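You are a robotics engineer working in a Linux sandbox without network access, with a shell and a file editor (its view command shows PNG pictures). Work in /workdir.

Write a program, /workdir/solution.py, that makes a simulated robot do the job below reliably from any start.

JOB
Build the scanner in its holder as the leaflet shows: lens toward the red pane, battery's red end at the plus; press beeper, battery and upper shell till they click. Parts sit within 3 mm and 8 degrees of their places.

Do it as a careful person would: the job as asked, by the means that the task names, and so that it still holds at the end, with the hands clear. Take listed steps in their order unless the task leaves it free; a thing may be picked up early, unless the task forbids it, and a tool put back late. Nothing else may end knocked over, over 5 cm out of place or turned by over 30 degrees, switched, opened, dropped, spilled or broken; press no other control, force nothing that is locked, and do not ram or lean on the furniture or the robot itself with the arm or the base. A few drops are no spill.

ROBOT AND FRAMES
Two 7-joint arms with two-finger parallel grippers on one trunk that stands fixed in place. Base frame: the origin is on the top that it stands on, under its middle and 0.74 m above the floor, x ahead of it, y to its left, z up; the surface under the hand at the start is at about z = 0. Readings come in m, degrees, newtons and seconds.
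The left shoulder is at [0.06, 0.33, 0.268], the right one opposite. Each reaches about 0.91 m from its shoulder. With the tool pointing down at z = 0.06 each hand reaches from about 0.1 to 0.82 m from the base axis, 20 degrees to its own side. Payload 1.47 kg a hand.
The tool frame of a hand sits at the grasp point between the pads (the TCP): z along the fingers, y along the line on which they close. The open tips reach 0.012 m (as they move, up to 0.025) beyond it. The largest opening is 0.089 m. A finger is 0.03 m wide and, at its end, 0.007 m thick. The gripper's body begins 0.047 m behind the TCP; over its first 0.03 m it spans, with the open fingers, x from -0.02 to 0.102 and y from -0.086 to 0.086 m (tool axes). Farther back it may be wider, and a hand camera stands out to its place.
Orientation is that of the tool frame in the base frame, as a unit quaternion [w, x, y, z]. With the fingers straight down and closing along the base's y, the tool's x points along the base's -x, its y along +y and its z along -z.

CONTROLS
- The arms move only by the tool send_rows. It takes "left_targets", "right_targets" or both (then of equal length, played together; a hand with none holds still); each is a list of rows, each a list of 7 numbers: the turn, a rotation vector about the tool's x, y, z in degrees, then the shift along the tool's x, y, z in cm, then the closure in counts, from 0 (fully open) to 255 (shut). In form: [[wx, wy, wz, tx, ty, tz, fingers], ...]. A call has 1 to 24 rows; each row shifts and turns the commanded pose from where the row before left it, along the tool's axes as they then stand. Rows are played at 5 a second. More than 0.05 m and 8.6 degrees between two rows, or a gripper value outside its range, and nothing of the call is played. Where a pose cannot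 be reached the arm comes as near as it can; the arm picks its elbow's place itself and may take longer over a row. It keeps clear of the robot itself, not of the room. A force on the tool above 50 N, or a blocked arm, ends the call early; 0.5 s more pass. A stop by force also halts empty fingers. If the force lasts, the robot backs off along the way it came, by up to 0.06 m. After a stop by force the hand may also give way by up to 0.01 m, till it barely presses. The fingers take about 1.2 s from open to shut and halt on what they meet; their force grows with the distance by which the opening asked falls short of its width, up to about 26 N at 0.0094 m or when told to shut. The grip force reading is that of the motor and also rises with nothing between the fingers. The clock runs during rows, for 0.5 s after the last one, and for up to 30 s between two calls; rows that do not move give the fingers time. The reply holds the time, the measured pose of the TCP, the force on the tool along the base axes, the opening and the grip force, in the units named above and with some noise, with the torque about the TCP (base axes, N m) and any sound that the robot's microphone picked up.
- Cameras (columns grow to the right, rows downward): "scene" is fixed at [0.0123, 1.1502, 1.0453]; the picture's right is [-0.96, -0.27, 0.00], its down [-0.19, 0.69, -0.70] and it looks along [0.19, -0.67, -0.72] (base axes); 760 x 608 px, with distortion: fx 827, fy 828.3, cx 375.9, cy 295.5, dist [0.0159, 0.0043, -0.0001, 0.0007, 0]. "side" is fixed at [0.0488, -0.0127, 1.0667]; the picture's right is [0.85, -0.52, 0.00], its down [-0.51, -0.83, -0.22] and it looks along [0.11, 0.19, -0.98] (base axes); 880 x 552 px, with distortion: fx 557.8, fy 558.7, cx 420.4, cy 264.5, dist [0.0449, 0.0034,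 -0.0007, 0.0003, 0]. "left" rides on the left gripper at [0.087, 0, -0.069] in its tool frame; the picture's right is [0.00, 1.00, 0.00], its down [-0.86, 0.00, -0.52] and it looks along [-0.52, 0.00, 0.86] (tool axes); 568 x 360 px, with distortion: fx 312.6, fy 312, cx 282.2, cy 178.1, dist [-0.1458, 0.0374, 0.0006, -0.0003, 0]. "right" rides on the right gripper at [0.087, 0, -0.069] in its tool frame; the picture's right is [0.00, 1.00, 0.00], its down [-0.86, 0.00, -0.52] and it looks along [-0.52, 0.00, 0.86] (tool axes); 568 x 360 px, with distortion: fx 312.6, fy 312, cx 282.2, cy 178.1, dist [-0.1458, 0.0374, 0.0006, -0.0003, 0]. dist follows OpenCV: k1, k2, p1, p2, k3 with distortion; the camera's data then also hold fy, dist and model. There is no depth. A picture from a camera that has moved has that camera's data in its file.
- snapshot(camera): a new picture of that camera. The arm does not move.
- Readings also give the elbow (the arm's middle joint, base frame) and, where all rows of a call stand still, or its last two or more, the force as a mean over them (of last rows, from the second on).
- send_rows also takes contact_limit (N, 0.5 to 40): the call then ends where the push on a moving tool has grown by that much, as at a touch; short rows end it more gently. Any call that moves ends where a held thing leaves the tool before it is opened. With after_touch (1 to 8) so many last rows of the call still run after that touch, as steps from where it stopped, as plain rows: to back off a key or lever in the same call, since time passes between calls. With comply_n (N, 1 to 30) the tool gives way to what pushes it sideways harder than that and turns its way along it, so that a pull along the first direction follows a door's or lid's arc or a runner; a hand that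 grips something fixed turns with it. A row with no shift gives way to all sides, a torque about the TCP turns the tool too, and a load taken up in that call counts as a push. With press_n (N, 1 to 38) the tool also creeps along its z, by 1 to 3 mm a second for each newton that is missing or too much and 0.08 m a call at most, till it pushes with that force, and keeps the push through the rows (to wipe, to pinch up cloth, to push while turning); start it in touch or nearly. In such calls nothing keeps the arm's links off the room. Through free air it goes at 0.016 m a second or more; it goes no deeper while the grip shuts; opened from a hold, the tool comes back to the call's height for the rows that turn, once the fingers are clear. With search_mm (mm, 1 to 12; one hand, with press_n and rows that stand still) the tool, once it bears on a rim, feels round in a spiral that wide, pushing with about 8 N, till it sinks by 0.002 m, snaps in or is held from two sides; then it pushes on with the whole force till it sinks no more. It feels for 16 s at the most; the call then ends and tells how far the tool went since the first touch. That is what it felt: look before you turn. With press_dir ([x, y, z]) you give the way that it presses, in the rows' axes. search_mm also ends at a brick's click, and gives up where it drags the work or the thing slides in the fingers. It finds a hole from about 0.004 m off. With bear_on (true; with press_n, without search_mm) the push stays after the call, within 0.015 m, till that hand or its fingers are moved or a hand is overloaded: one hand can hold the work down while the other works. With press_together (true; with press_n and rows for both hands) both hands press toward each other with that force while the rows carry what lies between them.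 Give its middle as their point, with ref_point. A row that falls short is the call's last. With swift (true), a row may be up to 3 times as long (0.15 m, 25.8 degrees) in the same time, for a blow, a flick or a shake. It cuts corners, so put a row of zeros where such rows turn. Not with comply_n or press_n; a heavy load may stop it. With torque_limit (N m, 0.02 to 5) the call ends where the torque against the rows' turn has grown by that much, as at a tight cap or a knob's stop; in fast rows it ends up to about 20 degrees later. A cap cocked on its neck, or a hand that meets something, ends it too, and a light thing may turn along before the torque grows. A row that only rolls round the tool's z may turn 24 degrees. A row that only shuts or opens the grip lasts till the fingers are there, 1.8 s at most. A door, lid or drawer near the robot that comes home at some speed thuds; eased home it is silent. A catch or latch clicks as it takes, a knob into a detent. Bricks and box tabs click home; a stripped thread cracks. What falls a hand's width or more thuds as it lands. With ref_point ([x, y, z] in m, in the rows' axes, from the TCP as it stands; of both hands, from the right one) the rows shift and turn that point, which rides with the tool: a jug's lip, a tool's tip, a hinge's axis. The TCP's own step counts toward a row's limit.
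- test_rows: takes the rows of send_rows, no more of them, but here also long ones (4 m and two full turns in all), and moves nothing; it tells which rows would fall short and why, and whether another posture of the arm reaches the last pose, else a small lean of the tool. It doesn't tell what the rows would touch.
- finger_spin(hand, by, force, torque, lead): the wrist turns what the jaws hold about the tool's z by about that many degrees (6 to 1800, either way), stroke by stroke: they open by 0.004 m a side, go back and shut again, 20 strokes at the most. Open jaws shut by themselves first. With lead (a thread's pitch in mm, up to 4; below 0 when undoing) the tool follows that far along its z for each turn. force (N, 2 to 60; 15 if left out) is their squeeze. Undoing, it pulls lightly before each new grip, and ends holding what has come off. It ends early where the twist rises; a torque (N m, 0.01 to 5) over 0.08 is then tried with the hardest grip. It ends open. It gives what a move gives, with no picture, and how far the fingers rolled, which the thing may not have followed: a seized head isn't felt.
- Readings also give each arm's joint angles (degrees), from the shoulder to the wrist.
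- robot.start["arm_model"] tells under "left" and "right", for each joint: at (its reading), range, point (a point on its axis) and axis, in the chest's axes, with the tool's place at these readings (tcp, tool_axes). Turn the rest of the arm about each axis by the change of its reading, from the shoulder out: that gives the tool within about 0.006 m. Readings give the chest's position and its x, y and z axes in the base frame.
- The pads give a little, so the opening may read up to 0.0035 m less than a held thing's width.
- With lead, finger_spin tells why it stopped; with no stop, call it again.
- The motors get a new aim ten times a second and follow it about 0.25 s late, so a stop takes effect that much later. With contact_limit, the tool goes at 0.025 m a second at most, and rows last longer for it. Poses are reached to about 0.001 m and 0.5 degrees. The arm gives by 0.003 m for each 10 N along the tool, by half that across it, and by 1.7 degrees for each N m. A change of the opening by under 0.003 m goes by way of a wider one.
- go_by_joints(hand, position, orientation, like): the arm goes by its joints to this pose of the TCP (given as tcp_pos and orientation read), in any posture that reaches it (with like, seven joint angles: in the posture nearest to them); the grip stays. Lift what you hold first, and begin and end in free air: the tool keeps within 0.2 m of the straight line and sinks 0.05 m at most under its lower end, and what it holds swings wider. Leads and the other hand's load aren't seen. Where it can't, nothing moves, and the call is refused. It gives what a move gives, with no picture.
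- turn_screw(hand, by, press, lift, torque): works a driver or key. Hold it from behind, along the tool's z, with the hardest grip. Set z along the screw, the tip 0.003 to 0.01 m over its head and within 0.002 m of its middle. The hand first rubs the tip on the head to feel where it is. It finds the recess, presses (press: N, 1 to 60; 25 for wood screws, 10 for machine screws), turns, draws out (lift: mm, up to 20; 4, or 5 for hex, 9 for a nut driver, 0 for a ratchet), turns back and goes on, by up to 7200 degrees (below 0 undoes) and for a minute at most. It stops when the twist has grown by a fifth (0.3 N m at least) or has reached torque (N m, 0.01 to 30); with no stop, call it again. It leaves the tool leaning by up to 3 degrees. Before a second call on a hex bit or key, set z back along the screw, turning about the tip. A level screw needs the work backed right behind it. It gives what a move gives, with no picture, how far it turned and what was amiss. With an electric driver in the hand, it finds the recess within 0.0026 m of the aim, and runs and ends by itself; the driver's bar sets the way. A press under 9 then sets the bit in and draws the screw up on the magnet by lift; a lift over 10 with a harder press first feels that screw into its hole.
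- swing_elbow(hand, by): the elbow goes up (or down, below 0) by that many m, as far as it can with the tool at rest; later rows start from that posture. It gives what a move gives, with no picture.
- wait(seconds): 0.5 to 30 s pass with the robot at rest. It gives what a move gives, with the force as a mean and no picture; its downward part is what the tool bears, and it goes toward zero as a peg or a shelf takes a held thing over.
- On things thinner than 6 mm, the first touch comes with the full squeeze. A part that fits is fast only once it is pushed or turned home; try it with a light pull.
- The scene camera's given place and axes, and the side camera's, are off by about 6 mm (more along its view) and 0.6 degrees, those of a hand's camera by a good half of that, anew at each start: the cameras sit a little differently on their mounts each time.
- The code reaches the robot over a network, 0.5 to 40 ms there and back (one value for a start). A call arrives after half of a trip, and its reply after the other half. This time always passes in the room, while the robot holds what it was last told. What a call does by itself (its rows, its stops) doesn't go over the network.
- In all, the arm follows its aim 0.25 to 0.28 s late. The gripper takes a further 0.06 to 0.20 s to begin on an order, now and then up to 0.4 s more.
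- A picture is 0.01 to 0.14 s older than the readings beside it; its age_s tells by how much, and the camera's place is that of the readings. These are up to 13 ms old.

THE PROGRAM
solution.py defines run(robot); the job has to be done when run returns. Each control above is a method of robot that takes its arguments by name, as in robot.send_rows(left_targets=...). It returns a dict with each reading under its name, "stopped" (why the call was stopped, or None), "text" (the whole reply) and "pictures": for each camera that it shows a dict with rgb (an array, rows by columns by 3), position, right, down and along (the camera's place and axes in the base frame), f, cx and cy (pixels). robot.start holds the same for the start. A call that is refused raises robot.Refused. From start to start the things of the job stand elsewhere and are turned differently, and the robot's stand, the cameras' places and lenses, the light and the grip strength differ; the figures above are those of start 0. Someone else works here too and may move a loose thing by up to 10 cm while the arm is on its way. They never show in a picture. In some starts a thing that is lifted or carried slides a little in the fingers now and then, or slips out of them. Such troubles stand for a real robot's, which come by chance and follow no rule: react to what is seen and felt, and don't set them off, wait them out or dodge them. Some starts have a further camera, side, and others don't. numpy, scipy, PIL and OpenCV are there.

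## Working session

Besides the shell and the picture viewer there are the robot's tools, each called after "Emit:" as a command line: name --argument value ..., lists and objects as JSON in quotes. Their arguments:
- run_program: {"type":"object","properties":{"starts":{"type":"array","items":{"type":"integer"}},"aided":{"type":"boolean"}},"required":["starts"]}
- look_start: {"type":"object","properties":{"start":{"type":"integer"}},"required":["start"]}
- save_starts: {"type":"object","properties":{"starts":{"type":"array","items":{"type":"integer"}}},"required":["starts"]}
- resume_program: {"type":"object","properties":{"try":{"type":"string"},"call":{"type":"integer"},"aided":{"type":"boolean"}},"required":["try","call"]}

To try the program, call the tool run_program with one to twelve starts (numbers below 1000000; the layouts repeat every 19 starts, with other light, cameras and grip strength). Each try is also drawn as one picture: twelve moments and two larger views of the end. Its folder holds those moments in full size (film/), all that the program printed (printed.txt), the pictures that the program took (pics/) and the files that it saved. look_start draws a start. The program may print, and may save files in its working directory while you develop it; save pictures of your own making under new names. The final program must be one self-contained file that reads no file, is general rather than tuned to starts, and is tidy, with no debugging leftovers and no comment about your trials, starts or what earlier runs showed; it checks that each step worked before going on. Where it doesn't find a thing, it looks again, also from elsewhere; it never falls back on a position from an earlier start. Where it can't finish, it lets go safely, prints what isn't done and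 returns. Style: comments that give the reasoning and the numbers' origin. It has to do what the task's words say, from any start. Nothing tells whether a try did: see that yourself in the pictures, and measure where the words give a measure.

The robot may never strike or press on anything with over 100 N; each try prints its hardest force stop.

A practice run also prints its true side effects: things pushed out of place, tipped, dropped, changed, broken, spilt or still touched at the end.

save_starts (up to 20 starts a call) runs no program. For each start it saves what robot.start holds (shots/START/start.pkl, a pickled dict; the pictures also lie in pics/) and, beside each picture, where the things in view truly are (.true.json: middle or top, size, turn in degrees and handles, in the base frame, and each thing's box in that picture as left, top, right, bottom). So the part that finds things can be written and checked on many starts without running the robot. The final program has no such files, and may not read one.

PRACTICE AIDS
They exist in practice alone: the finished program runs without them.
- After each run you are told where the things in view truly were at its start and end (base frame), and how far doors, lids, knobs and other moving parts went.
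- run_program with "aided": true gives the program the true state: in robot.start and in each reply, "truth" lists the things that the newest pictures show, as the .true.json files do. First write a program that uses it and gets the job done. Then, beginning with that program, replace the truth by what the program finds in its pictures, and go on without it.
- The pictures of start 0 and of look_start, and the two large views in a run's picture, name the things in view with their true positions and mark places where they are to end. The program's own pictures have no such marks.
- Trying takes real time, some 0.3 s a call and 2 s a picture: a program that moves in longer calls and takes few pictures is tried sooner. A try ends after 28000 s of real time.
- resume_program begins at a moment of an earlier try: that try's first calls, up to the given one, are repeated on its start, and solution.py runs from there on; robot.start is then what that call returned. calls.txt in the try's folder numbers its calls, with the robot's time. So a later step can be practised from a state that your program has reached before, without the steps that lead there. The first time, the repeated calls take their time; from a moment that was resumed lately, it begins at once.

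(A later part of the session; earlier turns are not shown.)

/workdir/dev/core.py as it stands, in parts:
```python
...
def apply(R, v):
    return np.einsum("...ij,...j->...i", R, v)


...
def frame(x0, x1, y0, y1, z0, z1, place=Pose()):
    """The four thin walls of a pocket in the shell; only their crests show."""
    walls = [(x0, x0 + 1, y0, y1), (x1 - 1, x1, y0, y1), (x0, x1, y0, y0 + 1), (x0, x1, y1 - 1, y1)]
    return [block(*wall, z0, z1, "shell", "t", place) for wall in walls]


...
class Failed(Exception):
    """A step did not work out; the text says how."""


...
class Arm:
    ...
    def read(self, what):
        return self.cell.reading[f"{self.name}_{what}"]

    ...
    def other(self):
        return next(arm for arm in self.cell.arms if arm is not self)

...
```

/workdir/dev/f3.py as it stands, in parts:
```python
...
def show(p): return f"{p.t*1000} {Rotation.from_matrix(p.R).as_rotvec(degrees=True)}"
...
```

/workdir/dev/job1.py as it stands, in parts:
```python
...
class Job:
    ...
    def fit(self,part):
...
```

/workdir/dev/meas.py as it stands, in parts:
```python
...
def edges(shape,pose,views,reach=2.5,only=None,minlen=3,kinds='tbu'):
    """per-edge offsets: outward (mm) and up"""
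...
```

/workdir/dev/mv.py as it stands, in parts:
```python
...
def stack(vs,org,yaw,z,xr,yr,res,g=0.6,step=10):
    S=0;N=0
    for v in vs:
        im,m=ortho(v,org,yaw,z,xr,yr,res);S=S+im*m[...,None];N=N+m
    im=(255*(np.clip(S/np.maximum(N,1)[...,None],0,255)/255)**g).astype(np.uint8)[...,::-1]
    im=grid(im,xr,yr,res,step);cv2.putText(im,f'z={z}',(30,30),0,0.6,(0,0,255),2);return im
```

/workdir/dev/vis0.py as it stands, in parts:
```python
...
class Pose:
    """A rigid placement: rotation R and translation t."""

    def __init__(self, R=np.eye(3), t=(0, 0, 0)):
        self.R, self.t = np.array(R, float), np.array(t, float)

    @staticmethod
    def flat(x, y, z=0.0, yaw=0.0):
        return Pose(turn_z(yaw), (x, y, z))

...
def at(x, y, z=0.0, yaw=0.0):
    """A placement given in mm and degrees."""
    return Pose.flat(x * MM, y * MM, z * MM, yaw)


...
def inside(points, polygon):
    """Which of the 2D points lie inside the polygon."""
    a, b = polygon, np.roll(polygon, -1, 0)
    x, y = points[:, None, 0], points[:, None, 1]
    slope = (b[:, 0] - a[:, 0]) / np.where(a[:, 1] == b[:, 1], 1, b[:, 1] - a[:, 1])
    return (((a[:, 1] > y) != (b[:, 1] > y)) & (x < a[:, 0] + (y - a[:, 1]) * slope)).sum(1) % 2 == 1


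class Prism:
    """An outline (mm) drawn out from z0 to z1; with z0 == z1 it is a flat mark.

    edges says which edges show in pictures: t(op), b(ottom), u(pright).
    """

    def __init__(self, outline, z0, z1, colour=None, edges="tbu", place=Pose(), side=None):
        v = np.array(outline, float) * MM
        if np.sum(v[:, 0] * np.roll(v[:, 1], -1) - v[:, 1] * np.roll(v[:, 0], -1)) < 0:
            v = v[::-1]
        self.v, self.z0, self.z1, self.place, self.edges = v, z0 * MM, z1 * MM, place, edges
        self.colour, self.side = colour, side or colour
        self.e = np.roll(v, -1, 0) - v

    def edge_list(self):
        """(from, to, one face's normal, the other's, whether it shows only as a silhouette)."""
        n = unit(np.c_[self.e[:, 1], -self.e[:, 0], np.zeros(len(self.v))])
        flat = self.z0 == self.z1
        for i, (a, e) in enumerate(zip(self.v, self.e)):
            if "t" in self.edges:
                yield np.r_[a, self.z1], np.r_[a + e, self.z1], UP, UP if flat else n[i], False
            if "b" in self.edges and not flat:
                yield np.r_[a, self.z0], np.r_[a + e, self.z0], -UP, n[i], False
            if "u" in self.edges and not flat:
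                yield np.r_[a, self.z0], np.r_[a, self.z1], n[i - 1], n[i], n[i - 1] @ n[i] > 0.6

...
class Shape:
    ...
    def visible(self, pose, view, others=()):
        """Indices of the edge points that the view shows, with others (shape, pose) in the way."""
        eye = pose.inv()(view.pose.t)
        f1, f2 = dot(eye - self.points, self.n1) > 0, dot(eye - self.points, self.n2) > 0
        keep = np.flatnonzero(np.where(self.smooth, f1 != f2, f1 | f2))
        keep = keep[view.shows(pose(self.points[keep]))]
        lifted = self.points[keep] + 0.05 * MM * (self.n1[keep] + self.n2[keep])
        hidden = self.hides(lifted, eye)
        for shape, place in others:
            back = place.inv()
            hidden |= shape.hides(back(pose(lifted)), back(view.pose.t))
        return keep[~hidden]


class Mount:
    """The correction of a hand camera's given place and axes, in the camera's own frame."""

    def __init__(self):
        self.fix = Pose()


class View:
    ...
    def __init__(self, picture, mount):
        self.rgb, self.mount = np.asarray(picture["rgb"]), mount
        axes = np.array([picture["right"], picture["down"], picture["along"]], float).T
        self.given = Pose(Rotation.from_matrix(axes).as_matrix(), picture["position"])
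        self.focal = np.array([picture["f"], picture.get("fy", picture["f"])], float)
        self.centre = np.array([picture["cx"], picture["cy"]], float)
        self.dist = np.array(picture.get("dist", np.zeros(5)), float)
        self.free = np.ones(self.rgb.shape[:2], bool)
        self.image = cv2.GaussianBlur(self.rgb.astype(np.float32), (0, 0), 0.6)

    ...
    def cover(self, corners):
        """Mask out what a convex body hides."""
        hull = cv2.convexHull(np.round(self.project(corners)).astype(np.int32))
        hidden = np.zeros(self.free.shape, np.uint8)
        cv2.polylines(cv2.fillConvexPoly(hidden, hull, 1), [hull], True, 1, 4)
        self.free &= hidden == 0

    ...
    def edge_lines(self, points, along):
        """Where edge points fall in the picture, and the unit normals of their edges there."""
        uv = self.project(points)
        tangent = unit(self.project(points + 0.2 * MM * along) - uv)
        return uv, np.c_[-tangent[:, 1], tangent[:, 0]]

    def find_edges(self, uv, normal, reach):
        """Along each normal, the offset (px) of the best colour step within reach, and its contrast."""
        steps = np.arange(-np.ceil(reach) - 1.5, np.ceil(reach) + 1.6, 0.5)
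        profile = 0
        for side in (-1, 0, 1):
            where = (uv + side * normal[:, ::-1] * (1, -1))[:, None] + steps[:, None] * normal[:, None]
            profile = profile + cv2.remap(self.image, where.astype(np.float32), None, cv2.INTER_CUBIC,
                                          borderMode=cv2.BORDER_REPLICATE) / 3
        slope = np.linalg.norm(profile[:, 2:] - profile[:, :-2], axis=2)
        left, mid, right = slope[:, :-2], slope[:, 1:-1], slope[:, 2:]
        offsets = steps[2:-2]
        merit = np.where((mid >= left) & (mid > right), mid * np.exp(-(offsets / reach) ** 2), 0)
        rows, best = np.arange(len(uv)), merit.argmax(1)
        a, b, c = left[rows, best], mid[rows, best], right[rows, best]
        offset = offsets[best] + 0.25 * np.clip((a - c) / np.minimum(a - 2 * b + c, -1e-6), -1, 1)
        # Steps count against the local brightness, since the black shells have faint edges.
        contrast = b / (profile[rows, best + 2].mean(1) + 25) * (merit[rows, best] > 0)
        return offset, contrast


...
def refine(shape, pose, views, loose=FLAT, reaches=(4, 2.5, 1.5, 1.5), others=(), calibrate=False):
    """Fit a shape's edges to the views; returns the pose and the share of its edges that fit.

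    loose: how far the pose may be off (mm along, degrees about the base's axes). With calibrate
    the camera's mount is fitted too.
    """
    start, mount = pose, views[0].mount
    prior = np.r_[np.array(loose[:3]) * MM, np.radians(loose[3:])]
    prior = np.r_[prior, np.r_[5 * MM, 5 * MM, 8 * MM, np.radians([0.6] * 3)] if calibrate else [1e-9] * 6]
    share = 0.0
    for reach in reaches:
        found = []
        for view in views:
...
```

View /tmp/b.png

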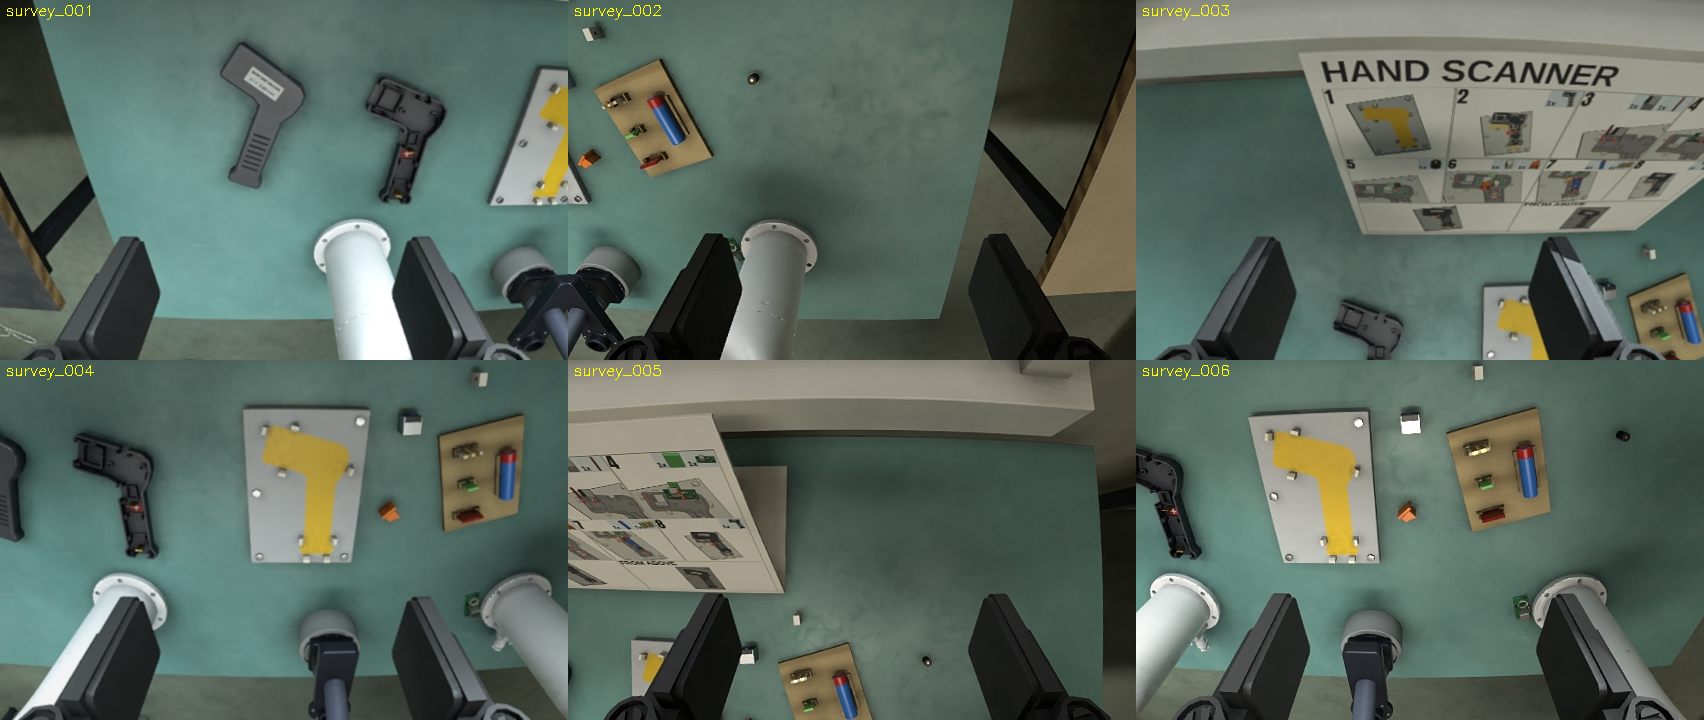

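View /tmp/a.png

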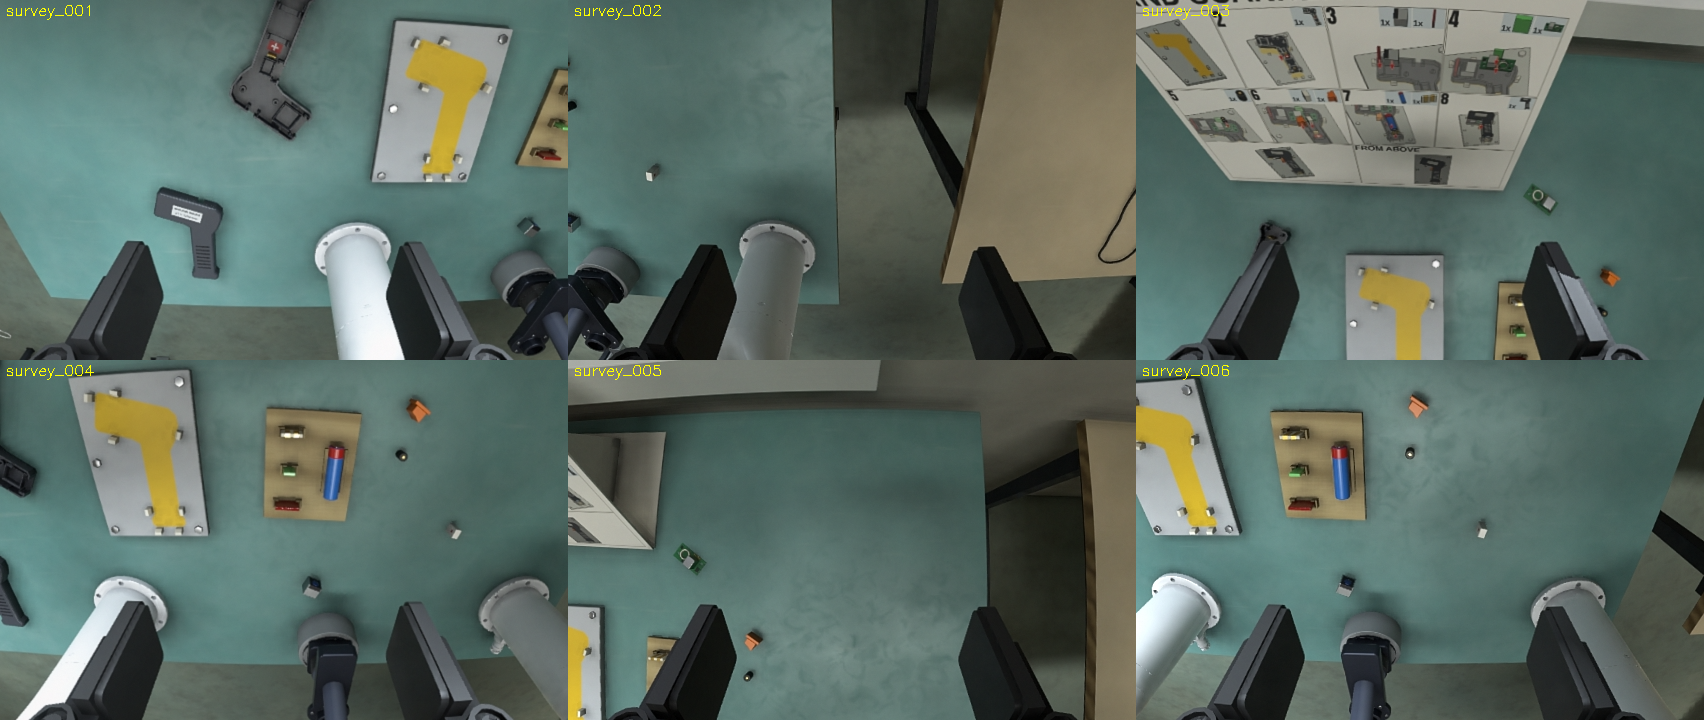

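```bash
mkdir -p /workdir/src && cd /workdir/src && cat > s1_geo.py <<'E'
MM = 1e-3
UP = np.array([0.0, 0.0, 1.0])


class Failed(Exception):
    """A step did not work out; the text says how."""


# -------------------------------------------------------------------------------------------------
# Geometry. Lengths are in m and angles in degrees, unless a comment or a name says otherwise.

def unit(v):
    v = np.asarray(v, float)
    return v / np.maximum(np.linalg.norm(v, axis=-1, keepdims=True), 1e-12)


def spin(axis, angle):
    """Rotation matrices about an axis; both arguments may be stacks."""
    vec = np.asarray(axis, float) * np.radians(angle)[..., None]
    return Rotation.from_rotvec(vec.reshape(-1, 3)).as_matrix().reshape(vec.shape[:-1] + (3, 3))


def apply(R, v):
    return np.einsum("...ij,...j->...i", R, v)


def dot(a, b):
    return (a * b).sum(-1)


def wrap(angle):
    return (angle + 180) % 360 - 180


def angle_about(axis, a, b):
    """The turn about an axis that takes a to b."""
    return np.degrees(np.arctan2(dot(axis, np.cross(a, b)), dot(a, b) - dot(a, axis) * dot(b, axis)))


def bearing(v):
    return float(np.degrees(np.arctan2(v[1], v[0])))


def grid(xs, ys):
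    return np.stack(np.meshgrid(xs, ys), -1)


class Pose:
    """A rigid placement: rotation R and translation t."""

    def __init__(self, R=np.eye(3), t=(0, 0, 0)):
        self.R, self.t = np.array(R, float), np.array(t, float)

    @staticmethod
    def flat(x, y, z=0.0, yaw=0.0):
        return Pose(spin(UP, yaw), (x, y, z))

    def __mul__(self, other):
        return Pose(self.R @ other.R, self.R @ other.t + self.t)

    def __call__(self, points):
        return np.asarray(points, float) @ self.R.T + self.t

    def inv(self):
        return Pose(self.R.T, -self.R.T @ self.t)

    def shifted(self, by):
        return Pose(self.R, self.t + by)

    def raised(self, by):
        return self.shifted(UP * by)

    @property
    def yaw(self):
        return bearing((self.R[0, 0] + self.R[1, 1], self.R[1, 0] - self.R[0, 1]))

    @property
    def tilt(self):
        return float(np.degrees(np.arccos(np.clip(self.R[2, 2], -1, 1))))

    def gap(self, other):
        """Distance and angle to another pose."""
        return (float(np.linalg.norm(self.t - other.t)),
                float(np.degrees(Rotation.from_matrix(self.R.T @ other.R).magnitude())))


def at(x, y, z=0.0, yaw=0.0):
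    """A placement given in mm and degrees."""
    return Pose.flat(x * MM, y * MM, z * MM, yaw)


def about_x(angle):
    return Pose(spin([1, 0, 0], angle))


def about_y(angle):
    return Pose(spin([0, 1, 0], angle))


def rect(x0, x1, y0, y1):
    return np.array([(x0, y0), (x1, y0), (x1, y1), (x0, y1)], float)


def circle(x, y, radius, sides=24):
    a = np.arange(sides) * 2 * np.pi / sides
    return np.c_[x + radius * np.cos(a), y + radius * np.sin(a)]


def inside(points, polygon):
    """Which of the 2D points lie inside the polygon."""
    a, b = polygon, np.roll(polygon, -1, 0)
    x, y = points[:, None, 0], points[:, None, 1]
    slope = (b[:, 0] - a[:, 0]) / np.where(a[:, 1] == b[:, 1], 1, b[:, 1] - a[:, 1])
    return (((a[:, 1] > y) != (b[:, 1] > y)) & (x < a[:, 0] + (y - a[:, 1]) * slope)).sum(1) % 2 == 1


class Prism:
    """An outline (mm) drawn out from z0 to z1; with z0 == z1 it is a flat mark.

    edges says which of its edges show in pictures: t(op), b(ottom), u(pright).
    Without a colour it may look like anything.
    """

    def __init__(self, outline, z0, z1, colour=None, edges="tbu", place=Pose()):
        v = np.array(outline, float) * MM
        if np.sum(v[:, 0] * np.roll(v[:, 1], -1) - v[:, 1] * np.roll(v[:, 0], -1)) < 0:
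            v = v[::-1]
        self.v, self.e, self.z0, self.z1 = v, np.roll(v, -1, 0) - v, z0 * MM, z1 * MM
        self.colour, self.edges, self.place = colour, edges, place
        self.corners = place(np.vstack([np.c_[v, np.full(len(v), z)] for z in (self.z0, self.z1)]))

    def edge_list(self):
        """(from, to, one face's normal, the other's, whether it shows only as a silhouette)."""
        n = unit(np.c_[self.e[:, 1], -self.e[:, 0], np.zeros(len(self.v))])
        flat = self.z0 == self.z1
        for i, (a, e) in enumerate(zip(self.v, self.e)):
            if "t" in self.edges:
                yield np.r_[a, self.z1], np.r_[a + e, self.z1], UP, UP if flat else n[i], False
            if "b" in self.edges and not flat:
                yield np.r_[a, self.z0], np.r_[a + e, self.z0], -UP, n[i], False
            if "u" in self.edges and not flat:
                yield np.r_[a, self.z0], np.r_[a, self.z1], n[i - 1], n[i], n[i - 1] @ n[i] > 0.6

    def hit(self, eye, rays):
        """At which multiple of its length each ray from the eye meets the prism; inf if it misses."""
        p, d = self.place.inv()(eye), rays @ self.place.R
        w = self.v - p[:2]
        det = d[:, None, 0] * self.e[:, 1] - d[:, None, 1] * self.e[:, 0]
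        det = np.where(det == 0, 1e-15, det)
        t = (w[:, 0] * self.e[:, 1] - w[:, 1] * self.e[:, 0]) / det
        s = (w[:, 0] * d[:, None, 1] - w[:, 1] * d[:, None, 0]) / det
        z = p[2] + t * d[:, None, 2]
        first = np.where((t > 0) & (s >= 0) & (s <= 1) & (z >= self.z0) & (z <= self.z1), t, np.inf).min(1)
        t = (np.clip(p[2], self.z0, self.z1) - p[2]) / np.where(d[:, 2] == 0, 1e-15, d[:, 2])
        return np.where((t > 0) & inside(p[:2] + t[:, None] * d[:, :2], self.v), t, first)


class Shape:
    """A thing made of prisms, with points sampled along its edges every so many mm."""

    def __init__(self, prisms, spacing=1.2):
        self.prisms = prisms
        self.solids = [p for p in prisms if p.z1 > p.z0]
        self.corners = np.vstack([p.corners for p in prisms])
        self.colours = sorted({p.colour for p in prisms if p.colour})
        rows = []
        for prism in prisms:
            R = prism.place.R
            for a, b, n1, n2, smooth in prism.edge_list():
                count = max(1, round(np.linalg.norm(b - a) / (spacing * MM)))
                for s in (np.arange(count) + 0.5) / count:
                    rows.append(np.r_[prism.place(a + s * (b - a)), R @ unit(b - a), R @ n1, R @ n2, smooth])
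        rows = np.array(rows).reshape(-1, 13)
        self.points, self.along, self.n1, self.n2 = (rows[:, i:i + 3] for i in (0, 3, 6, 9))
        self.smooth = rows[:, 12] > 0

    def hides(self, points, eye):
        hidden = np.zeros(len(points), bool)
        for solid in self.solids:
            hidden[~hidden] = solid.hit(eye, points[~hidden] - eye) < 1
        return hidden

    def paint(self, eye, rays):
        """For each ray: whether it meets the shape, and the colour of what it meets first."""
        depth = np.array([prism.hit(eye, rays) for prism in self.prisms])
        met = np.isfinite(depth.min(0))
        return met, np.where(met, np.array([str(p.colour) for p in self.prisms])[depth.argmin(0)], "")

    def visible(self, pose, view, others=()):
        """Indices of the edge points that the view shows, with others (shape, pose) in the way."""
        eye = pose.inv()(view.pose.t)
        f1, f2 = dot(eye - self.points, self.n1) > 0, dot(eye - self.points, self.n2) > 0
        keep = np.flatnonzero(np.where(self.smooth, f1 != f2, f1 | f2))
        keep = keep[view.shows(pose(self.points[keep]))]
        lifted = self.points[keep] + 0.05 * MM * (self.n1[keep] + self.n2[keep])
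        hidden = self.hides(lifted, eye)
        for shape, place in others:
            back = place.inv()
            hidden |= shape.hides(back(pose(lifted)), back(view.pose.t))
        return keep[~hidden]
E
cat > s0_hdr.py <<'E'
"""Build the hand scanner in its holder, in the leaflet's order."""
import cv2
import numpy as np
from scipy.spatial.transform import Rotation

E
python3 - <<'E'
v=open('/workdir/dev/vis0.py').read()
a=v.index('class Mount:')
open('/workdir/src/s3_vis_old.txt','w').write(v[a:])
E
cat > s2_things.py <<'E'


# -------------------------------------------------------------------------------------------------
# The things. Sizes are in mm, measured in the hand cameras' pictures. Each thing's frame lies under
# the middle of its bounding box; the holder shares the frame of the shell that it takes.

OUTLINE = [(-38.3, 87.5), (-42.5, 85.1), (-52.2, 48.4), (-49.1, 43.2), (-7.7, 32.8), (2.0, 26.2), (2.0, -68.4),
           (-2.8, -75.8), (-2.8, -83.3), (1.2, -87.4), (39.2, -87.4), (43.2, -83.1), (43.2, -75.6), (38.0, -68.1),
           (38.0, 16.8), (47.2, 31.0), (51.8, 47.8), (50.8, 58.3), (42.3, 66.9)]
HEAD = at(0, 0, 0, -15)  # the scanner's head is bent against its handle
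PLATE_TOP, RACK_TOP = 12.0, 8.0


def block(x0, x1, y0, y1, z0, z1, colour, edges="tbu", place=Pose()):
    return Prism(rect(x0, x1, y0, y1), z0, z1, colour, edges, place)


def mark(outline, z, colour, place=Pose(), edges="t"):
    return Prism(outline, z, z, colour, edges, place)


def pocket(x0, x1, y0, y1, z0, z1, place=Pose()):
    """The four thin walls of a pocket in the shell; only their crests show."""
    walls = [(x0, x0 + 1, y0, y1), (x1 - 1, x1, y0, y1), (x0, x1, y0, y0 + 1), (x0, x1, y1 - 1, y1)]
    return [block(*wall, z0, z1, "shell", "t", place) for wall in walls]


HOLDER_POSTS = ((-47, 85), (-13.5, 87), (-28, 34.5), (54, 37.5), (-2.5, -61), (44, -61), (6.5, -91), (34.7, -91))
HOLDER = Shape([block(-71.6, 71.5, -102.8, 106.2, 0, PLATE_TOP, "steel", ""), mark(OUTLINE, PLATE_TOP + 0.01, "yellow")]
               + [Prism(circle(x, y, 5, 8), PLATE_TOP, PLATE_TOP + 11, None, "") for x, y in HOLDER_POSTS])

LOWER_WALLS = [
    [(-50.3, 54.7), (-52, 48.3), (-48.9, 43.2), (-7.5, 32.7), (2.1, 26.3), (2.1, 21.2), (4.3, 21.2), (4.3, 27.5),
     (-6.7, 34.9), (-47.1, 45.1), (-49.4, 48.9), (-48, 54.1)],
    [(2.2, 4), (2.1, -68.3), (-2.8, -75.9), (-2.8, -83.3), (1.3, -87.5), (10.5, -87.5), (10.5, -85), (2, -85),
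     (-0.5, -82.4), (-0.5, -76.6), (4.4, -69), (4.5, 4)],
    [(29.7, -87.4), (39.2, -87.4), (43.1, -83.2), (43.1, -75.8), (37.9, -68.2), (37.9, 16.7), (47.3, 31.3),
     (51.8, 47.6), (50.8, 58.2), (42.6, 66.5), (24, 71.2), (23.4, 69), (41.3, 64.5), (48.6, 57.2), (49.5, 47.4),
     (45.3, 32.4), (35.6, 17.2), (35.6, -69), (40.6, -76.4), (40.6, -82.1), (38.1, -84.9), (29.7, -84.9)],
    [(15.4, 74.2), (-37.6, 87.6), (-42.2, 84.9), (-43.8, 78.8), (-41.5, 78.2), (-40.2, 83.4), (-37.4, 85),
     (14.8, 71.8)]]
LOWER = Shape(
    [Prism(OUTLINE, 1.5, 4, "shell", "b"), Prism(OUTLINE, 0, 1.5, "shell", ""), mark(rect(12, 28, -16.5, -5.5), 4.1, "plus")]
    + pocket(-52.1, -25.4, 38.4, 66.1, 4, 12, HEAD) + pocket(12.7, 27.4, 2.7, 22.4, 4, 10.9)
    + [Prism(wall, 4, 15.8, "shell", "t") for wall in LOWER_WALLS]
    + [block(15, 25, y - 0.6, y + 0.6, 4, 19.7, None, "t") for y in (-3.2, -71.5)])

UPPER_TOP = [(-37.6, 85.6), (-41.1, 83.9), (-50.4, 48.6), (-48.0, 44.6), (-7.1, 34.3), (3.6, 27.0), (3.6, -68.8),
             (-1.2, -76.2), (-1.2, -82.6), (1.9, -85.9), (38.4, -85.9), (41.6, -82.5), (41.6, -76.0),
             (36.4, -68.5), (36.4, 17.3), (45.7, 31.6), (50.2, 48.0), (49.3, 57.6), (41.5, 65.4)]
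UPPER = Shape(
    [Prism(OUTLINE, 0, 15.5, "shell", "tb"), Prism(UPPER_TOP, 15.5, 17, "shell", ""),
     mark(rect(-22, 22, -9, 9), 17.1, "label", at(0.4, 54.2, 0, -15))]
    + [mark(rect(9.2, 31.3, -10.9 - 8 * k, -7.9 - 8 * k), 17.1, "shell") for k in range(7)])

# The engine's lens sits in its black front, which looks along -x.
ENGINE = Shape([block(-10.3, 10.3, -10.75, 10.75, 0, 22, "metal"), mark(rect(-10.3, -3.7, -9.5, 9.5), 22.1, "black"),
                mark(rect(-9.5, 9.5, -9.5, 9.5), 0.1, "black", at(-10.3, 0, 11) * about_y(-90), "")])
BOARD = Shape(
    [block(-25.6, 25.6, -12.6, 12.6, 0, 1.6, "green", "t")]
    + [mark(circle(x, y, 2.4), 1.7, None) for x, y in ((-20.7, -6.0), (20.45, 3.9))]
    + [mark(rect(*chip), 2.4, None)
       for chip in ((-23.6, -18.5, 1.4, 8.7), (18.9, 23.1, -9.7, -4.4), (1.8, 9, 7.8, 11.1))]
    + [Prism(circle(9, -2, 8), 1.6, 6, None, "t"), mark(circle(9, -2, 6.3), 6.1, "green"),
       block(-15.5, -1.8, -7.7, 7.7, 1.6, 17, "metal", "tu")])
BEEPER = Shape([Prism(circle(0, 0, 5.45), 0, 16, "black"), mark(circle(0, 0, 1.75, 12), 16.1, None)])
SWITCH = Shape([block(-4.5, 4.5, -7, 7, 0, 21, "white")])
TRIGGER = Shape([Prism([(8.4, -10.8), (8.4, 10.8), (4.5, 10.8), (4.5, 7.3), (-4.4, 7.3), (-5.6, 1.1), (-8.7, -6.1),
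                        (-8.3, -7.3), (4.5, -7.3), (4.5, -10.8)], 0, 22, "orange")])
PANE = Shape([block(-14.9, 14.9, -1.9, 1.9, 0, 23, "ruby")])
LENS = Shape([block(-6.9, 6.9, -1.9, 1.9, 0, 23, "lime")])
CONTACT = Shape([block(-11.9, 11.9, -1.9, 1.9, 0, 23, "contact")])
BATTERY_AXIS = at(0, 0, 9) * about_x(-90)
BATTERY = Shape([Prism(circle(0, 0, 9), -32.5, 20, "blue", place=BATTERY_AXIS),
                 Prism(circle(0, 0, 9), 20, 32.5, "red", place=BATTERY_AXIS)])
RACK = Shape([block(-55, 55, -70, 70, 0, RACK_TOP, "wood", "t")]
             + [block(x, x + 4, -28, 28, RACK_TOP, 13, "wood", "t") for x in (16.9, 40.6)])

# The leaflet is a leaning sheet; its frame lies under the middle of its lower edge. Only its lowest
# strip counts for colour, since the rest is full of print.
LEAFLET_WIDTH, LEAFLET_HEIGHT, LEAFLET_SLOPE = 420.0, 265.0, 60.0
LEAFLET = Shape([mark(rect(-210, 210, 0, 306), -0.1, None, about_x(LEAFLET_SLOPE)),
                 mark(rect(-210, 210, 0, 70), 0, "paper", about_x(LEAFLET_SLOPE), "")], spacing=5)
E
cat > s3_vis.py <<'E'


# -------------------------------------------------------------------------------------------------
# Seeing

# Each colour's log(R/G), log(B/G) and log brightness less the mat's, then their spreads. Taking
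# them against the mat in the same picture cancels the camera's cast and exposure.
COLOURS = {
    "yellow": (0.46, -1.04, 0.3, 0.15, 0.35, 0.6), "orange": (0.88, -0.61, 0.1, 0.25, 0.3, 0.6),
    "white": (0.30, 0.0, 0.4, 0.1, 0.1, 0.45), "label": (0.30, 0.03, 0.5, 0.1, 0.1, 0.35),
    "steel": (0.30, 0.03, 0.4, 0.1, 0.1, 0.4), "paper": (0.33, -0.03, 0.35, 0.1, 0.1, 0.4),
    "wood": (0.45, -0.3, 0.2, 0.12, 0.15, 0.45), "blue": (-0.25, 0.54, 0.0, 0.35, 0.2, 0.6),
    "red": (1.4, 0.0, -0.2, 0.45, 0.25, 0.6), "plus": (0.9, 0.0, -0.1, 0.3, 0.2, 0.6),
    "ruby": (1.2, 0.0, -0.7, 0.35, 0.25, 0.6), "lime": (-0.2, -0.6, -0.1, 0.25, 0.25, 0.6),
    "green": (-0.35, -0.4, -0.5, 0.3, 0.2, 0.5), "shell": (0.26, 0.11, -0.7, 0.12, 0.1, 0.5),
    "black": (0.25, 0.05, -1.5, 0.25, 0.2, 0.5), "metal": (0.22, 0.04, -0.1, 0.15, 0.12, 0.9),
    "contact": (0.35, -0.15, -0.4, 0.2, 0.25, 0.8)}
MAT_CHROMA = (-0.30, -0.06)  # the teal mat under a neutral camera


class Mount:
    """The correction of a hand camera's given place and axes, in the camera's own frame."""

    def __init__(self):
        self.fix = Pose()


class View:
    """One picture, with its camera's geometry; free marks the pixels that the robot does not cover."""

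    def __init__(self, picture, mount):
        self.rgb, self.mount = np.asarray(picture["rgb"]), mount
        axes = np.array([picture["right"], picture["down"], picture["along"]], float).T
        self.given = Pose(Rotation.from_matrix(axes).as_matrix(), picture["position"])
        self.focal = np.array([picture["f"], picture.get("fy", picture["f"])], float)
        self.centre = np.array([picture["cx"], picture["cy"]], float)
        self.dist = np.array(picture.get("dist", np.zeros(5)), float)
        self.free = np.ones(self.rgb.shape[:2], bool)
        self.image = cv2.GaussianBlur(self.rgb.astype(np.float32), (0, 0), 0.6)
        self.hues = self.matness = None

    @property
    def pose(self):
        return self.given * self.mount.fix

    def project(self, points):
        q = self.pose.inv()(points)
        depth = np.maximum(q[..., 2], 1e-3)
        x, y = np.clip(q[..., 0] / depth, -2, 2), np.clip(q[..., 1] / depth, -2, 2)
        k1, k2, p1, p2, k3 = self.dist
        r = x * x + y * y
        g = 1 + r * (k1 + r * (k2 + r * k3))
        return self.centre + self.focal * np.stack([x * g + 2 * p1 * x * y + p2 * (r + 2 * x * x),
                                                    y * g + p1 * (r + 2 * y * y) + 2 * p2 * x * y], -1)

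    def pixel_size(self, point):
        return np.linalg.norm(point - self.pose.t) / self.focal[0]

    def shows(self, points, border=4):
        u, v = np.moveaxis(np.round(self.project(points)).astype(int), -1, 0)
        h, w = self.free.shape
        ok = (u >= border) & (u < w - border) & (v >= border) & (v < h - border)
        return ok & self.free[np.clip(v, 0, h - 1), np.clip(u, 0, w - 1)]

    def cover(self, corners):
        """Mask out what a convex body hides."""
        hull = cv2.convexHull(np.round(self.project(corners)).astype(np.int32))
        hidden = np.zeros(self.free.shape, np.uint8)
        cv2.polylines(cv2.fillConvexPoly(hidden, hull, 1), [hull], True, 1, 4)
        self.free &= hidden == 0

    def cover_ball(self, middle, radius):
        toward = np.subtract(middle, self.pose.t)
        distance = np.linalg.norm(toward)
        if toward @ self.pose.R[:, 2] > 0.3 * distance and distance > 1.2 * radius:
            across = unit(np.cross(toward, self.pose.R[:, 0]))
            rim = apply(spin(unit(toward), np.arange(0.0, 360, 20)), across)
            self.cover(middle + rim * radius / np.sqrt(1 - (radius / distance) ** 2))

    def measure_mat(self):
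        """Express all pixels against the mat, and rate how much each is like the mat around it."""
        r, g, b = np.moveaxis(np.log(self.image + 6), -1, 0)
        hues = np.dstack([r - g, b - g, np.log(self.image.mean(2) + 6)])
        mat = np.r_[MAT_CHROMA, 4.6]
        for width in (0.15, 0.1, 0.07):
            weight = np.exp(-0.5 * (((hues - mat) / (width, width, 1)) ** 2).sum(2)) * self.free + 1e-9
            mat = np.average(hues.reshape(-1, 3), 0, weight.ravel())
        self.hues = (hues - mat).astype(np.float32)
        # Sheen and shade change the mat slowly across the picture.
        weight = weight.astype(np.float32)[..., None]
        local = cv2.blur(self.hues * weight, (61, 61)) / (cv2.blur(weight, (61, 61))[..., None] + 0.02)
        self.matness = np.exp(-0.5 * (((self.hues - local) / np.float32((0.08, 0.06, 0.45))) ** 2).sum(2))

    def likeness(self, colours, points):
        """For each colour, from 0 to 1, how much a grid of points looks like it rather than the mat."""
        if self.hues is None:
            self.measure_mat()
        where, seen = self.project(points).astype(np.float32), self.shows(points, 1)
        hues, matness = (cv2.remap(a, where, None, cv2.INTER_LINEAR) for a in (self.hues, self.matness))
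        maps = {}
        for name in colours:
            like = np.exp(-0.5 * (((hues - COLOURS[name][:3]) / COLOURS[name][3:]) ** 2).sum(2))
            maps[name] = np.where(seen, like / (like + matness + 0.03), UNSEEN).astype(np.float32)
        return maps

    def edge_lines(self, points, along):
        """Where edge points fall in the picture, and the unit normals of their edges there."""
        uv = self.project(points)
        tangent = unit(self.project(points + 0.2 * MM * along) - uv)
        return uv, np.c_[-tangent[:, 1], tangent[:, 0]]

    def find_edges(self, uv, normal, reach):
        """Along each normal, the offset (px) of the best colour step within reach, and its contrast."""
        steps = np.arange(-np.ceil(reach) - 1.5, np.ceil(reach) + 1.6, 0.5)
        profile = 0
        for side in (-1, 0, 1):
            where = (uv + side * normal[:, ::-1] * (1, -1))[:, None] + steps[:, None] * normal[:, None]
            profile = profile + cv2.remap(self.image, where.astype(np.float32), None, cv2.INTER_CUBIC,
                                          borderMode=cv2.BORDER_REPLICATE) / 3
        slope = np.linalg.norm(profile[:, 2:] - profile[:, :-2], axis=2)
        left, mid, right = slope[:, :-2], slope[:, 1:-1], slope[:, 2:]
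        offsets = steps[2:-2]
        merit = np.where((mid >= left) & (mid > right), mid * np.exp(-(offsets / reach) ** 2), 0)
        rows, best = np.arange(len(uv)), merit.argmax(1)
        a, b, c = left[rows, best], mid[rows, best], right[rows, best]
        offset = offsets[best] + 0.25 * np.clip((a - c) / np.minimum(a - 2 * b + c, -1e-6), -1, 1)
        # Steps count against the local brightness, since the dark shells have faint edges.
        contrast = b / (profile[rows, best + 2].mean(1) + 25) * (merit[rows, best] > 0)
        return offset, contrast


UNSEEN = 0.3  # the likeness of a hidden pixel: it speaks neither for a thing nor much against it
FULL_CONTRAST = 0.12
# How far a pose may be off before a fit: mm along, then degrees about the base's axes.
FLAT = (20, 20, 1e-3, 1e-3, 1e-3, 20)
LEVEL = (20, 20, 1.5, 1e-3, 1e-3, 20)


def refine(shape, pose, views, loose=FLAT, reaches=(4, 2.5, 1.5, 1.5), others=(), calibrate=False):
    """Fit a shape's edges to the views; returns the pose and the share of its edges that fit.

    Each round looks so many pixels far for edges. With calibrate the camera's mount is fitted too.
    """
    start, mount = pose, views[0].mount
    prior = np.r_[np.array(loose[:3]) * MM, np.radians(loose[3:])]
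    prior = np.r_[prior, np.r_[5 * MM, 5 * MM, 8 * MM, np.radians([0.6] * 3)] if calibrate else [1e-9] * 6]
    share = 0.0
    for reach in reaches:
        found = []
        for view in views:
            keep = shape.visible(pose, view, others)
            if len(keep):
                uv, normal = view.edge_lines(pose(shape.points[keep]), shape.along[keep] @ pose.R.T)
                offset, contrast = view.find_edges(uv, normal, reach)
                found.append((view, shape.points[keep], uv + offset[:, None] * normal, normal,
                              np.clip(contrast / FULL_CONTRAST, 0, 1)))
        if not found:
            return pose, 0.0
        for _ in range(3):
            J, miss, weight = [], [], []
            for view, local, target, normal, strength in found:
                P, cam = pose(local), view.pose
                uv = view.project(P)
                g = np.stack([dot(view.project(P + 1e-5 * e) - uv, normal) / 1e-5 for e in np.eye(3)], 1)
                J.append(np.c_[g, np.cross(P - pose.t, g), -g @ cam.R, -np.cross(P - cam.t, g) @ cam.R])
                miss.append(dot(target - uv, normal))
                weight.append(strength ** 2)
            J, miss, weight = np.vstack(J), np.concatenate(miss), np.concatenate(weight)
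            share = float(np.mean(np.sqrt(weight) * np.exp(-(miss / 1.2) ** 2)))
            weight = weight / (1 + (miss / (0.35 * reach)) ** 2)
            off = np.r_[pose.t - start.t, Rotation.from_matrix(pose.R @ start.R.T).as_rotvec(),
                        mount.fix.t, Rotation.from_matrix(mount.fix.R).as_rotvec()]
            off[6:] *= calibrate
            A = J * prior
            step = prior * np.linalg.solve(A.T @ (A * weight[:, None]) + np.eye(12),
                                           A.T @ (weight * miss) - off / prior)
            pose = Pose(Rotation.from_rotvec(step[3:6]).as_matrix() @ pose.R, pose.t + step[:3])
            if calibrate:
                mount.fix = mount.fix * Pose(Rotation.from_rotvec(step[9:]).as_matrix(), step[6:9])
    return pose, share


TABLE = (-0.05, 0.66, -0.56, 0.74)  # x and y range in which things are looked for


class Finder:
    """Finds one shape, lying one way up, by its colours and then by its edges."""

    def __init__(self, shape, rest=Pose(), turns=(0, 360)):
        self.shape, self.turns = shape, turns
        coloured = rest(np.vstack([p.corners for p in shape.prisms if p.colour]))
        low, high = coloured.min(0), coloured.max(0)
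        self.rest = rest.shifted(-np.r_[(low + high)[:2] / 2, low[2]])
        self.size, self.height = np.linalg.norm((high - low)[:2]), high[2] - low[2]
        self.breadth = np.sqrt(np.sort(high - low)[1:].prod())
        self.pitch = max(self.size / 40, 0.8 * MM)

    def spots(self, view, region, count):
        """Places where a patch of about the shape's size has its colours and the surroundings have not."""
        pitch = max(self.breadth / 8, 2 * MM)
        xy = grid(np.arange(*region[:2], pitch), np.arange(*region[2:], pitch))
        maps = view.likeness(self.shape.colours, np.dstack([xy, np.full(xy.shape[:2], self.height / 2)]))
        like = np.max(list(maps.values()), 0)
        inner, outer = (cv2.GaussianBlur(like, (0, 0), k * self.breadth / pitch) for k in (0.3, 0.8))
        peak = np.where(inner > UNSEEN + 0.02, inner - outer, 0)
        peak[(peak < cv2.dilate(peak, np.ones((7, 7)))) | (peak < 0.08)] = 0
        order = np.argsort(-peak, None)[:min(count, np.count_nonzero(peak))]
        return xy.reshape(-1, 2)[order]

    def match(self, view, spot, floor, yaws, slack):
        """The best (score, place, yaw) within slack of a spot: colours inside, less colours round it."""
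        half = int((0.55 * self.size + 0.6 * self.height) / self.pitch) + 4
        play = int(slack / self.pitch) + 1
        steps = np.arange(-half - play, half + play + 1) * self.pitch
        points = np.dstack([spot + grid(steps, steps), np.full((len(steps),) * 2, floor + self.height / 2)])
        maps = view.likeness(self.shape.colours, points)
        anything = np.max(list(maps.values()), 0)
        rays, best = points[play:-play, play:-play].reshape(-1, 3) - view.pose.t, (-np.inf, spot, 0.0)
        for yaw in yaws:
            pose = Pose.flat(*spot, floor, yaw) * self.rest
            met, colour = (a.reshape(2 * half + 1, -1) for a in self.shape.paint(pose.inv()(view.pose.t), rays @ pose.R))
            halo = np.float32((cv2.dilate(np.uint8(met), np.ones((7, 7))) > 0) & ~met)
            score = -cv2.matchTemplate(anything, halo, cv2.TM_CCORR) / (halo.sum() + 1e-6)
            patches = {name: np.float32(colour == name) for name in maps}
            # Weights by the root of the area let small marks tell the ends of a thing apart.
            total = sum(np.sqrt(patch.sum()) for patch in patches.values()) + 1e-6
            for name, patch in patches.items():
                score += cv2.matchTemplate(maps[name], patch, cv2.TM_CCORR) / (np.sqrt(patch.sum()) * total + 1e-6)
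            _, top, _, (i, j) = cv2.minMaxLoc(score)
            if top > best[0]:
                best = top, spot + (np.array([i, j]) - play) * self.pitch, yaw
        return best

    def search(self, view, region=TABLE, floor=lambda spot: 0.0, count=3):
        """Sightings (colour score, edge share, pose) in a view."""
        found = []
        for spot in self.spots(view, region, count):
            level = floor(spot)
            score, spot, yaw = self.match(view, spot, level, np.arange(*self.turns, 15.0), 0.35 * self.size + 0.004)
            if score < 0.1:
                continue
            for step in (6.0, 2.0):
                score, spot, yaw = self.match(view, spot, level, yaw + np.array([-step, 0, step]), 3 * self.pitch)
            pose = Pose.flat(*spot, level, yaw) * self.rest
            reach = np.clip(1.5 * self.pitch / view.pixel_size(pose.t), 2.5, 10)
            pose, share = refine(self.shape, pose, [view], FLAT, (reach, max(reach / 2, 2), 1.5))
            found.append((score, share, pose))
        return found
E
cat > lib.py <<'E'
import sys,glob,pickle,os,time
for f in sorted(glob.glob('/workdir/src/s[0-9]_*.py')): exec(compile(open(f).read(),f,'exec'))
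np.set_printoptions(suppress=True,precision=2,linewidth=170)
sys.path.append('/workdir');from mont import mont
def load(run,pat='*'):
    out=[]
    for f in sorted(glob.glob(f'/workdir/runs/{run}/{pat}_[0-9][0-9][0-9].pkl'),key=lambda f:f[-7:]):
        d=pickle.load(open(f,'rb'));h=list(d['pictures'])[0];m=Mount();m.fix=Pose(*d['fix']);v=View(d['pictures'][h],m)
        v.free=np.unpackbits(d['free'])[:v.free.size].reshape(v.free.shape)>0;v.name=os.path.basename(f)[:-4];v.arm=h;v.d=d
        w,x,y,z=d['reading'][h+'_orientation'];v.hand=Pose(Rotation.from_quat([x,y,z,w]).as_matrix(),d['reading'][h+'_tcp_pos']);v.width=d['reading'][h+'_width'];out.append(v)
    return out
def tpose(t): return Pose.flat(*t['centre'][:2],t['centre'][2]-t['size'][2]/2,t['yaw'])
def sp(p): return f"{p.t*1000} yaw {p.yaw:.1f} tilt {p.tilt:.1f}"
def draw(items,view,scale=2,g=0.6,crop=None,others=()):
    im=cv2.resize((255*(view.rgb[...,::-1]/255.)**g).astype(np.uint8),None,fx=scale,fy=scale,interpolation=cv2.INTER_CUBIC);U=[]
    for shape,pose in items:
        keep=shape.visible(pose,view,others);uv=(view.project(pose(shape.points[keep]))+.5)*scale-.5;U.append(uv)
        for u in uv: cv2.circle(im,(int(u[0]*16),int(u[1]*16)),10,(255,0,255),-1,cv2.LINE_AA,4)
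    if crop:
        U=np.vstack(U);c=(U.min(0)+U.max(0))/2 if len(U) else np.array([284,180])*scale
        im=cv2.getRectSubPix(im,(int(crop[0]*scale),int(crop[1]*scale)),(int(c[0])+.5,int(c[1])+.5))
    return im
SH={'lower scanner shell':LOWER,'upper scanner shell':UPPER,'scan engine':ENGINE,'green circuit board':BOARD,'black beeper':BEEPER,'white trigger switch':SWITCH,'orange trigger':TRIGGER,'small parts rack':RACK,'leaflet':LEAFLET,'red scanner pane':PANE,'green lamp lens':LENS,'charging contact plate':CONTACT,'blue battery':BATTERY}
E
cat > t1.py <<'E'
from lib import *
from lib import SH
keep=[]
for run in sys.argv[1:]:
    V=load(run,'survey');T=V[-1].d['truth'];print(run)
    for name,shape in list(SH.items())[:9]+[('holder',HOLDER)]:
        t0=time.time();F=Finder(shape,turns=(-135,-44) if name=='leaflet' else (0,360))
        S=sorted([(s+e,s,e,p,k) for k,v in enumerate(V) for s,e,p in F.search(v)],key=lambda x:-x[0])
        tp=tpose(T[name])*(at(0,-96.5) if name=='leaflet' else Pose()) if name in T else S[0][3]
        good=[x for x in S if x[3].gap(tp)[0]<.015];bad=[x for x in S if x[3].gap(tp)[0]>=.015]
        near=lambda p:min(T,key=lambda n:np.linalg.norm(np.array(T[n]['centre'][:2])-p.t[:2]))[-7:]
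        print(f"  {name[-12:]:12} {time.time()-t0:4.1f}s {'  ' if good and (not bad or good[0][0]>bad[0][0]+.1) else 'XX'}",' '.join(f"{s:.2f}/{e:.2f}({wrap(p.yaw-tp.yaw):.0f})" for _,s,e,p,k in good[:3]),' || ',' '.join(f"{s:.2f}/{e:.2f}@{p.t[0]:.2f},{p.t[1]:.2f}{near(p)}" for _,s,e,p,k in bad[:2]))
        keep+=[(run,name,k,p.R,p.t) for _,s,e,p,k in good if e>.5]
pickle.dump(keep,open('/tmp/keep.pk','wb'))
E
python3 t1.py 019_start29 019_start25 019_start19
```

```text
019_start29
  canner shell 13.5s    0.79/0.77(0) 0.81/0.73(0) 0.58/0.85(0)  ||  0.74/0.60@0.29,0.49r shell 0.38/0.26@0.28,0.09trigger
  canner shell  7.7s    0.79/0.85(-0)  ||  0.65/0.49@0.25,0.30r shell 0.58/0.50@0.25,0.30r shell
  scan engine   6.1s    0.29/0.87(1) 0.23/0.59(80)  ||  0.25/0.69@0.09,-0.29t board 0.27/0.60@0.09,-0.37t board
  ircuit board 12.7s    0.47/0.78(-0)  ||  0.18/0.53@0.34,-0.06 engine 0.25/0.44@0.35,0.10 engine
  black beeper  3.5s    0.70/0.91(151) 0.56/0.95(111) 0.48/0.90(133)  ||  0.41/0.66@0.17,0.26r shell 0.63/0.44@0.54,0.20leaflet
  igger switch  2.4s    0.77/0.81(-3) 0.74/0.83(-3) 0.72/0.72(-7)  ||  0.53/0.64@0.05,-0.25t board 0.44/0.64@0.05,-0.39t board
  ange trigger  3.4s    0.76/0.97(-1) 0.77/0.89(-2) 0.80/0.85(1)  ||  0.47/0.57@0.51,0.12leaflet 0.29/0.64@0.27,-0.24battery
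  l parts rack  1.5s    0.78/0.70(180) 0.77/0.68(-180) 0.74/0.64(-180)  ||  0.14/0.54@0.50,0.11leaflet 0.19/0.41@0.53,-0.15 switch
  leaflet       0.8s    0.47/0.85(0) 0.41/0.40(-1)  ||  0.40/0.62@0.69,0.49r shell 0.43/0.54@0.44,0.06leaflet
  holder        7.0s    0.84/0.98(0) 0.83/0.96(-0) 0.51/0.92(-1)  ||  0.19/0.53@0.03,0.35r shell 0.21/0.32@0.04,-0.35t board
019_start25
  canner shell 13.4s XX 0.69/0.73(-0)  ||  0.78/0.57@0.09,0.60r shell 0.28/0.64@0.09,0.60r shell
  canner shell  8.2s    0.86/0.90(-1)  ||  0.57/0.45@0.36,0.44r shell 0.43/0.25@0.33,0.21t plate
  scan engine   6.0s    0.44/0.81(2) 0.38/0.86(-3) 0.33/0.78(1)  ||  0.25/0.67@0.09,-0.29 switch 0.26/0.53@0.49,0.03t board
  ircuit board 11.1s    0.56/0.86(0) 0.52/0.79(-0)  ||  0.20/0.30@0.21,-0.15 switch 0.13/0.34@0.09,0.37r shell
  black beeper  3.2s    0.54/0.89(101) 0.49/0.87(107) 0.34/1.00(108)  ||  0.37/0.96@0.12,0.03 engine 0.56/0.67@0.65,0.50leaflet
  igger switch  2.0s    0.71/0.70(-1) 0.51/0.85(-6) 0.58/0.74(2)  ||  0.68/0.57@0.48,0.03t board 0.58/0.59@0.49,0.03t board
  ange trigger  2.7s    0.80/0.88(2) 0.76/0.82(2) 0.68/0.90(-2)  ||  0.47/0.75@0.61,0.39leaflet 0.44/0.56@0.37,0.46r shell
  l parts rack  1.2s    0.75/0.64(-180) 0.74/0.61(-180) 0.39/0.63(-180)  ||  0.30/0.44@0.58,0.14t board 0.24/0.26@0.57,0.12t board
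  leaflet       0.8s    0.82/0.77(-0) 0.81/0.77(-0)  ||  0.46/0.27@0.74,0.05t board 0.35/0.17@0.22,0.13er pane
  holder        5.7s    0.86/0.97(0) 0.89/0.94(0) 0.70/0.95(0)  ||  0.31/0.32@0.61,0.15leaflet 0.18/0.44@0.03,-0.36 switch
019_start19
  canner shell 12.5s    0.83/0.77(-0)  ||  0.63/0.56@0.44,0.57r shell 0.41/0.25@0.34,0.22t plate
  canner shell  8.5s XX   ||  0.64/0.56@0.18,0.48r shell 0.42/0.28@0.35,0.22t plate
  scan engine   5.8s    0.43/0.85(4) 0.44/0.77(1) 0.30/0.81(1)  ||  0.25/0.70@0.09,-0.29 switch 0.38/0.56@0.08,0.71r shell
  ircuit board 10.6s XX   ||  0.15/0.58@0.19,0.40r shell 0.27/0.30@0.41,-0.19 engine
  black beeper  3.7s    0.60/0.88(37) 0.47/0.85(36)  ||  0.67/0.62@0.56,0.38leaflet 0.49/0.75@0.15,0.56r shell
  igger switch  2.6s XX 0.68/0.72(-178) 0.59/0.72(177) 0.47/0.75(-169)  ||  0.58/0.75@0.33,-0.05t board 0.50/0.70@0.09,0.28r shell
  ange trigger  2.9s    0.77/0.97(0) 0.73/0.89(2) 0.59/0.98(-0)  ||  0.55/0.76@0.54,0.29leaflet 0.39/0.65@0.20,0.47r shell
  l parts rack  1.1s    0.79/0.70(-180) 0.76/0.63(-180) 0.56/0.64(-180)  ||  0.29/0.40@0.55,0.05 beeper 0.27/0.35@0.27,0.28mp lens
  leaflet       0.7s XX 0.57/0.72(-0) 0.55/0.56(0)  ||  0.59/0.62@0.58,0.56r shell 0.42/0.44@0.47,0.13leaflet
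  holder        5.3s    0.89/0.96(0) 0.86/0.95(0) 0.72/0.87(1)  ||  0.12/0.44@0.62,0.49r shell 0.22/0.23@0.04,0.29r shell
```

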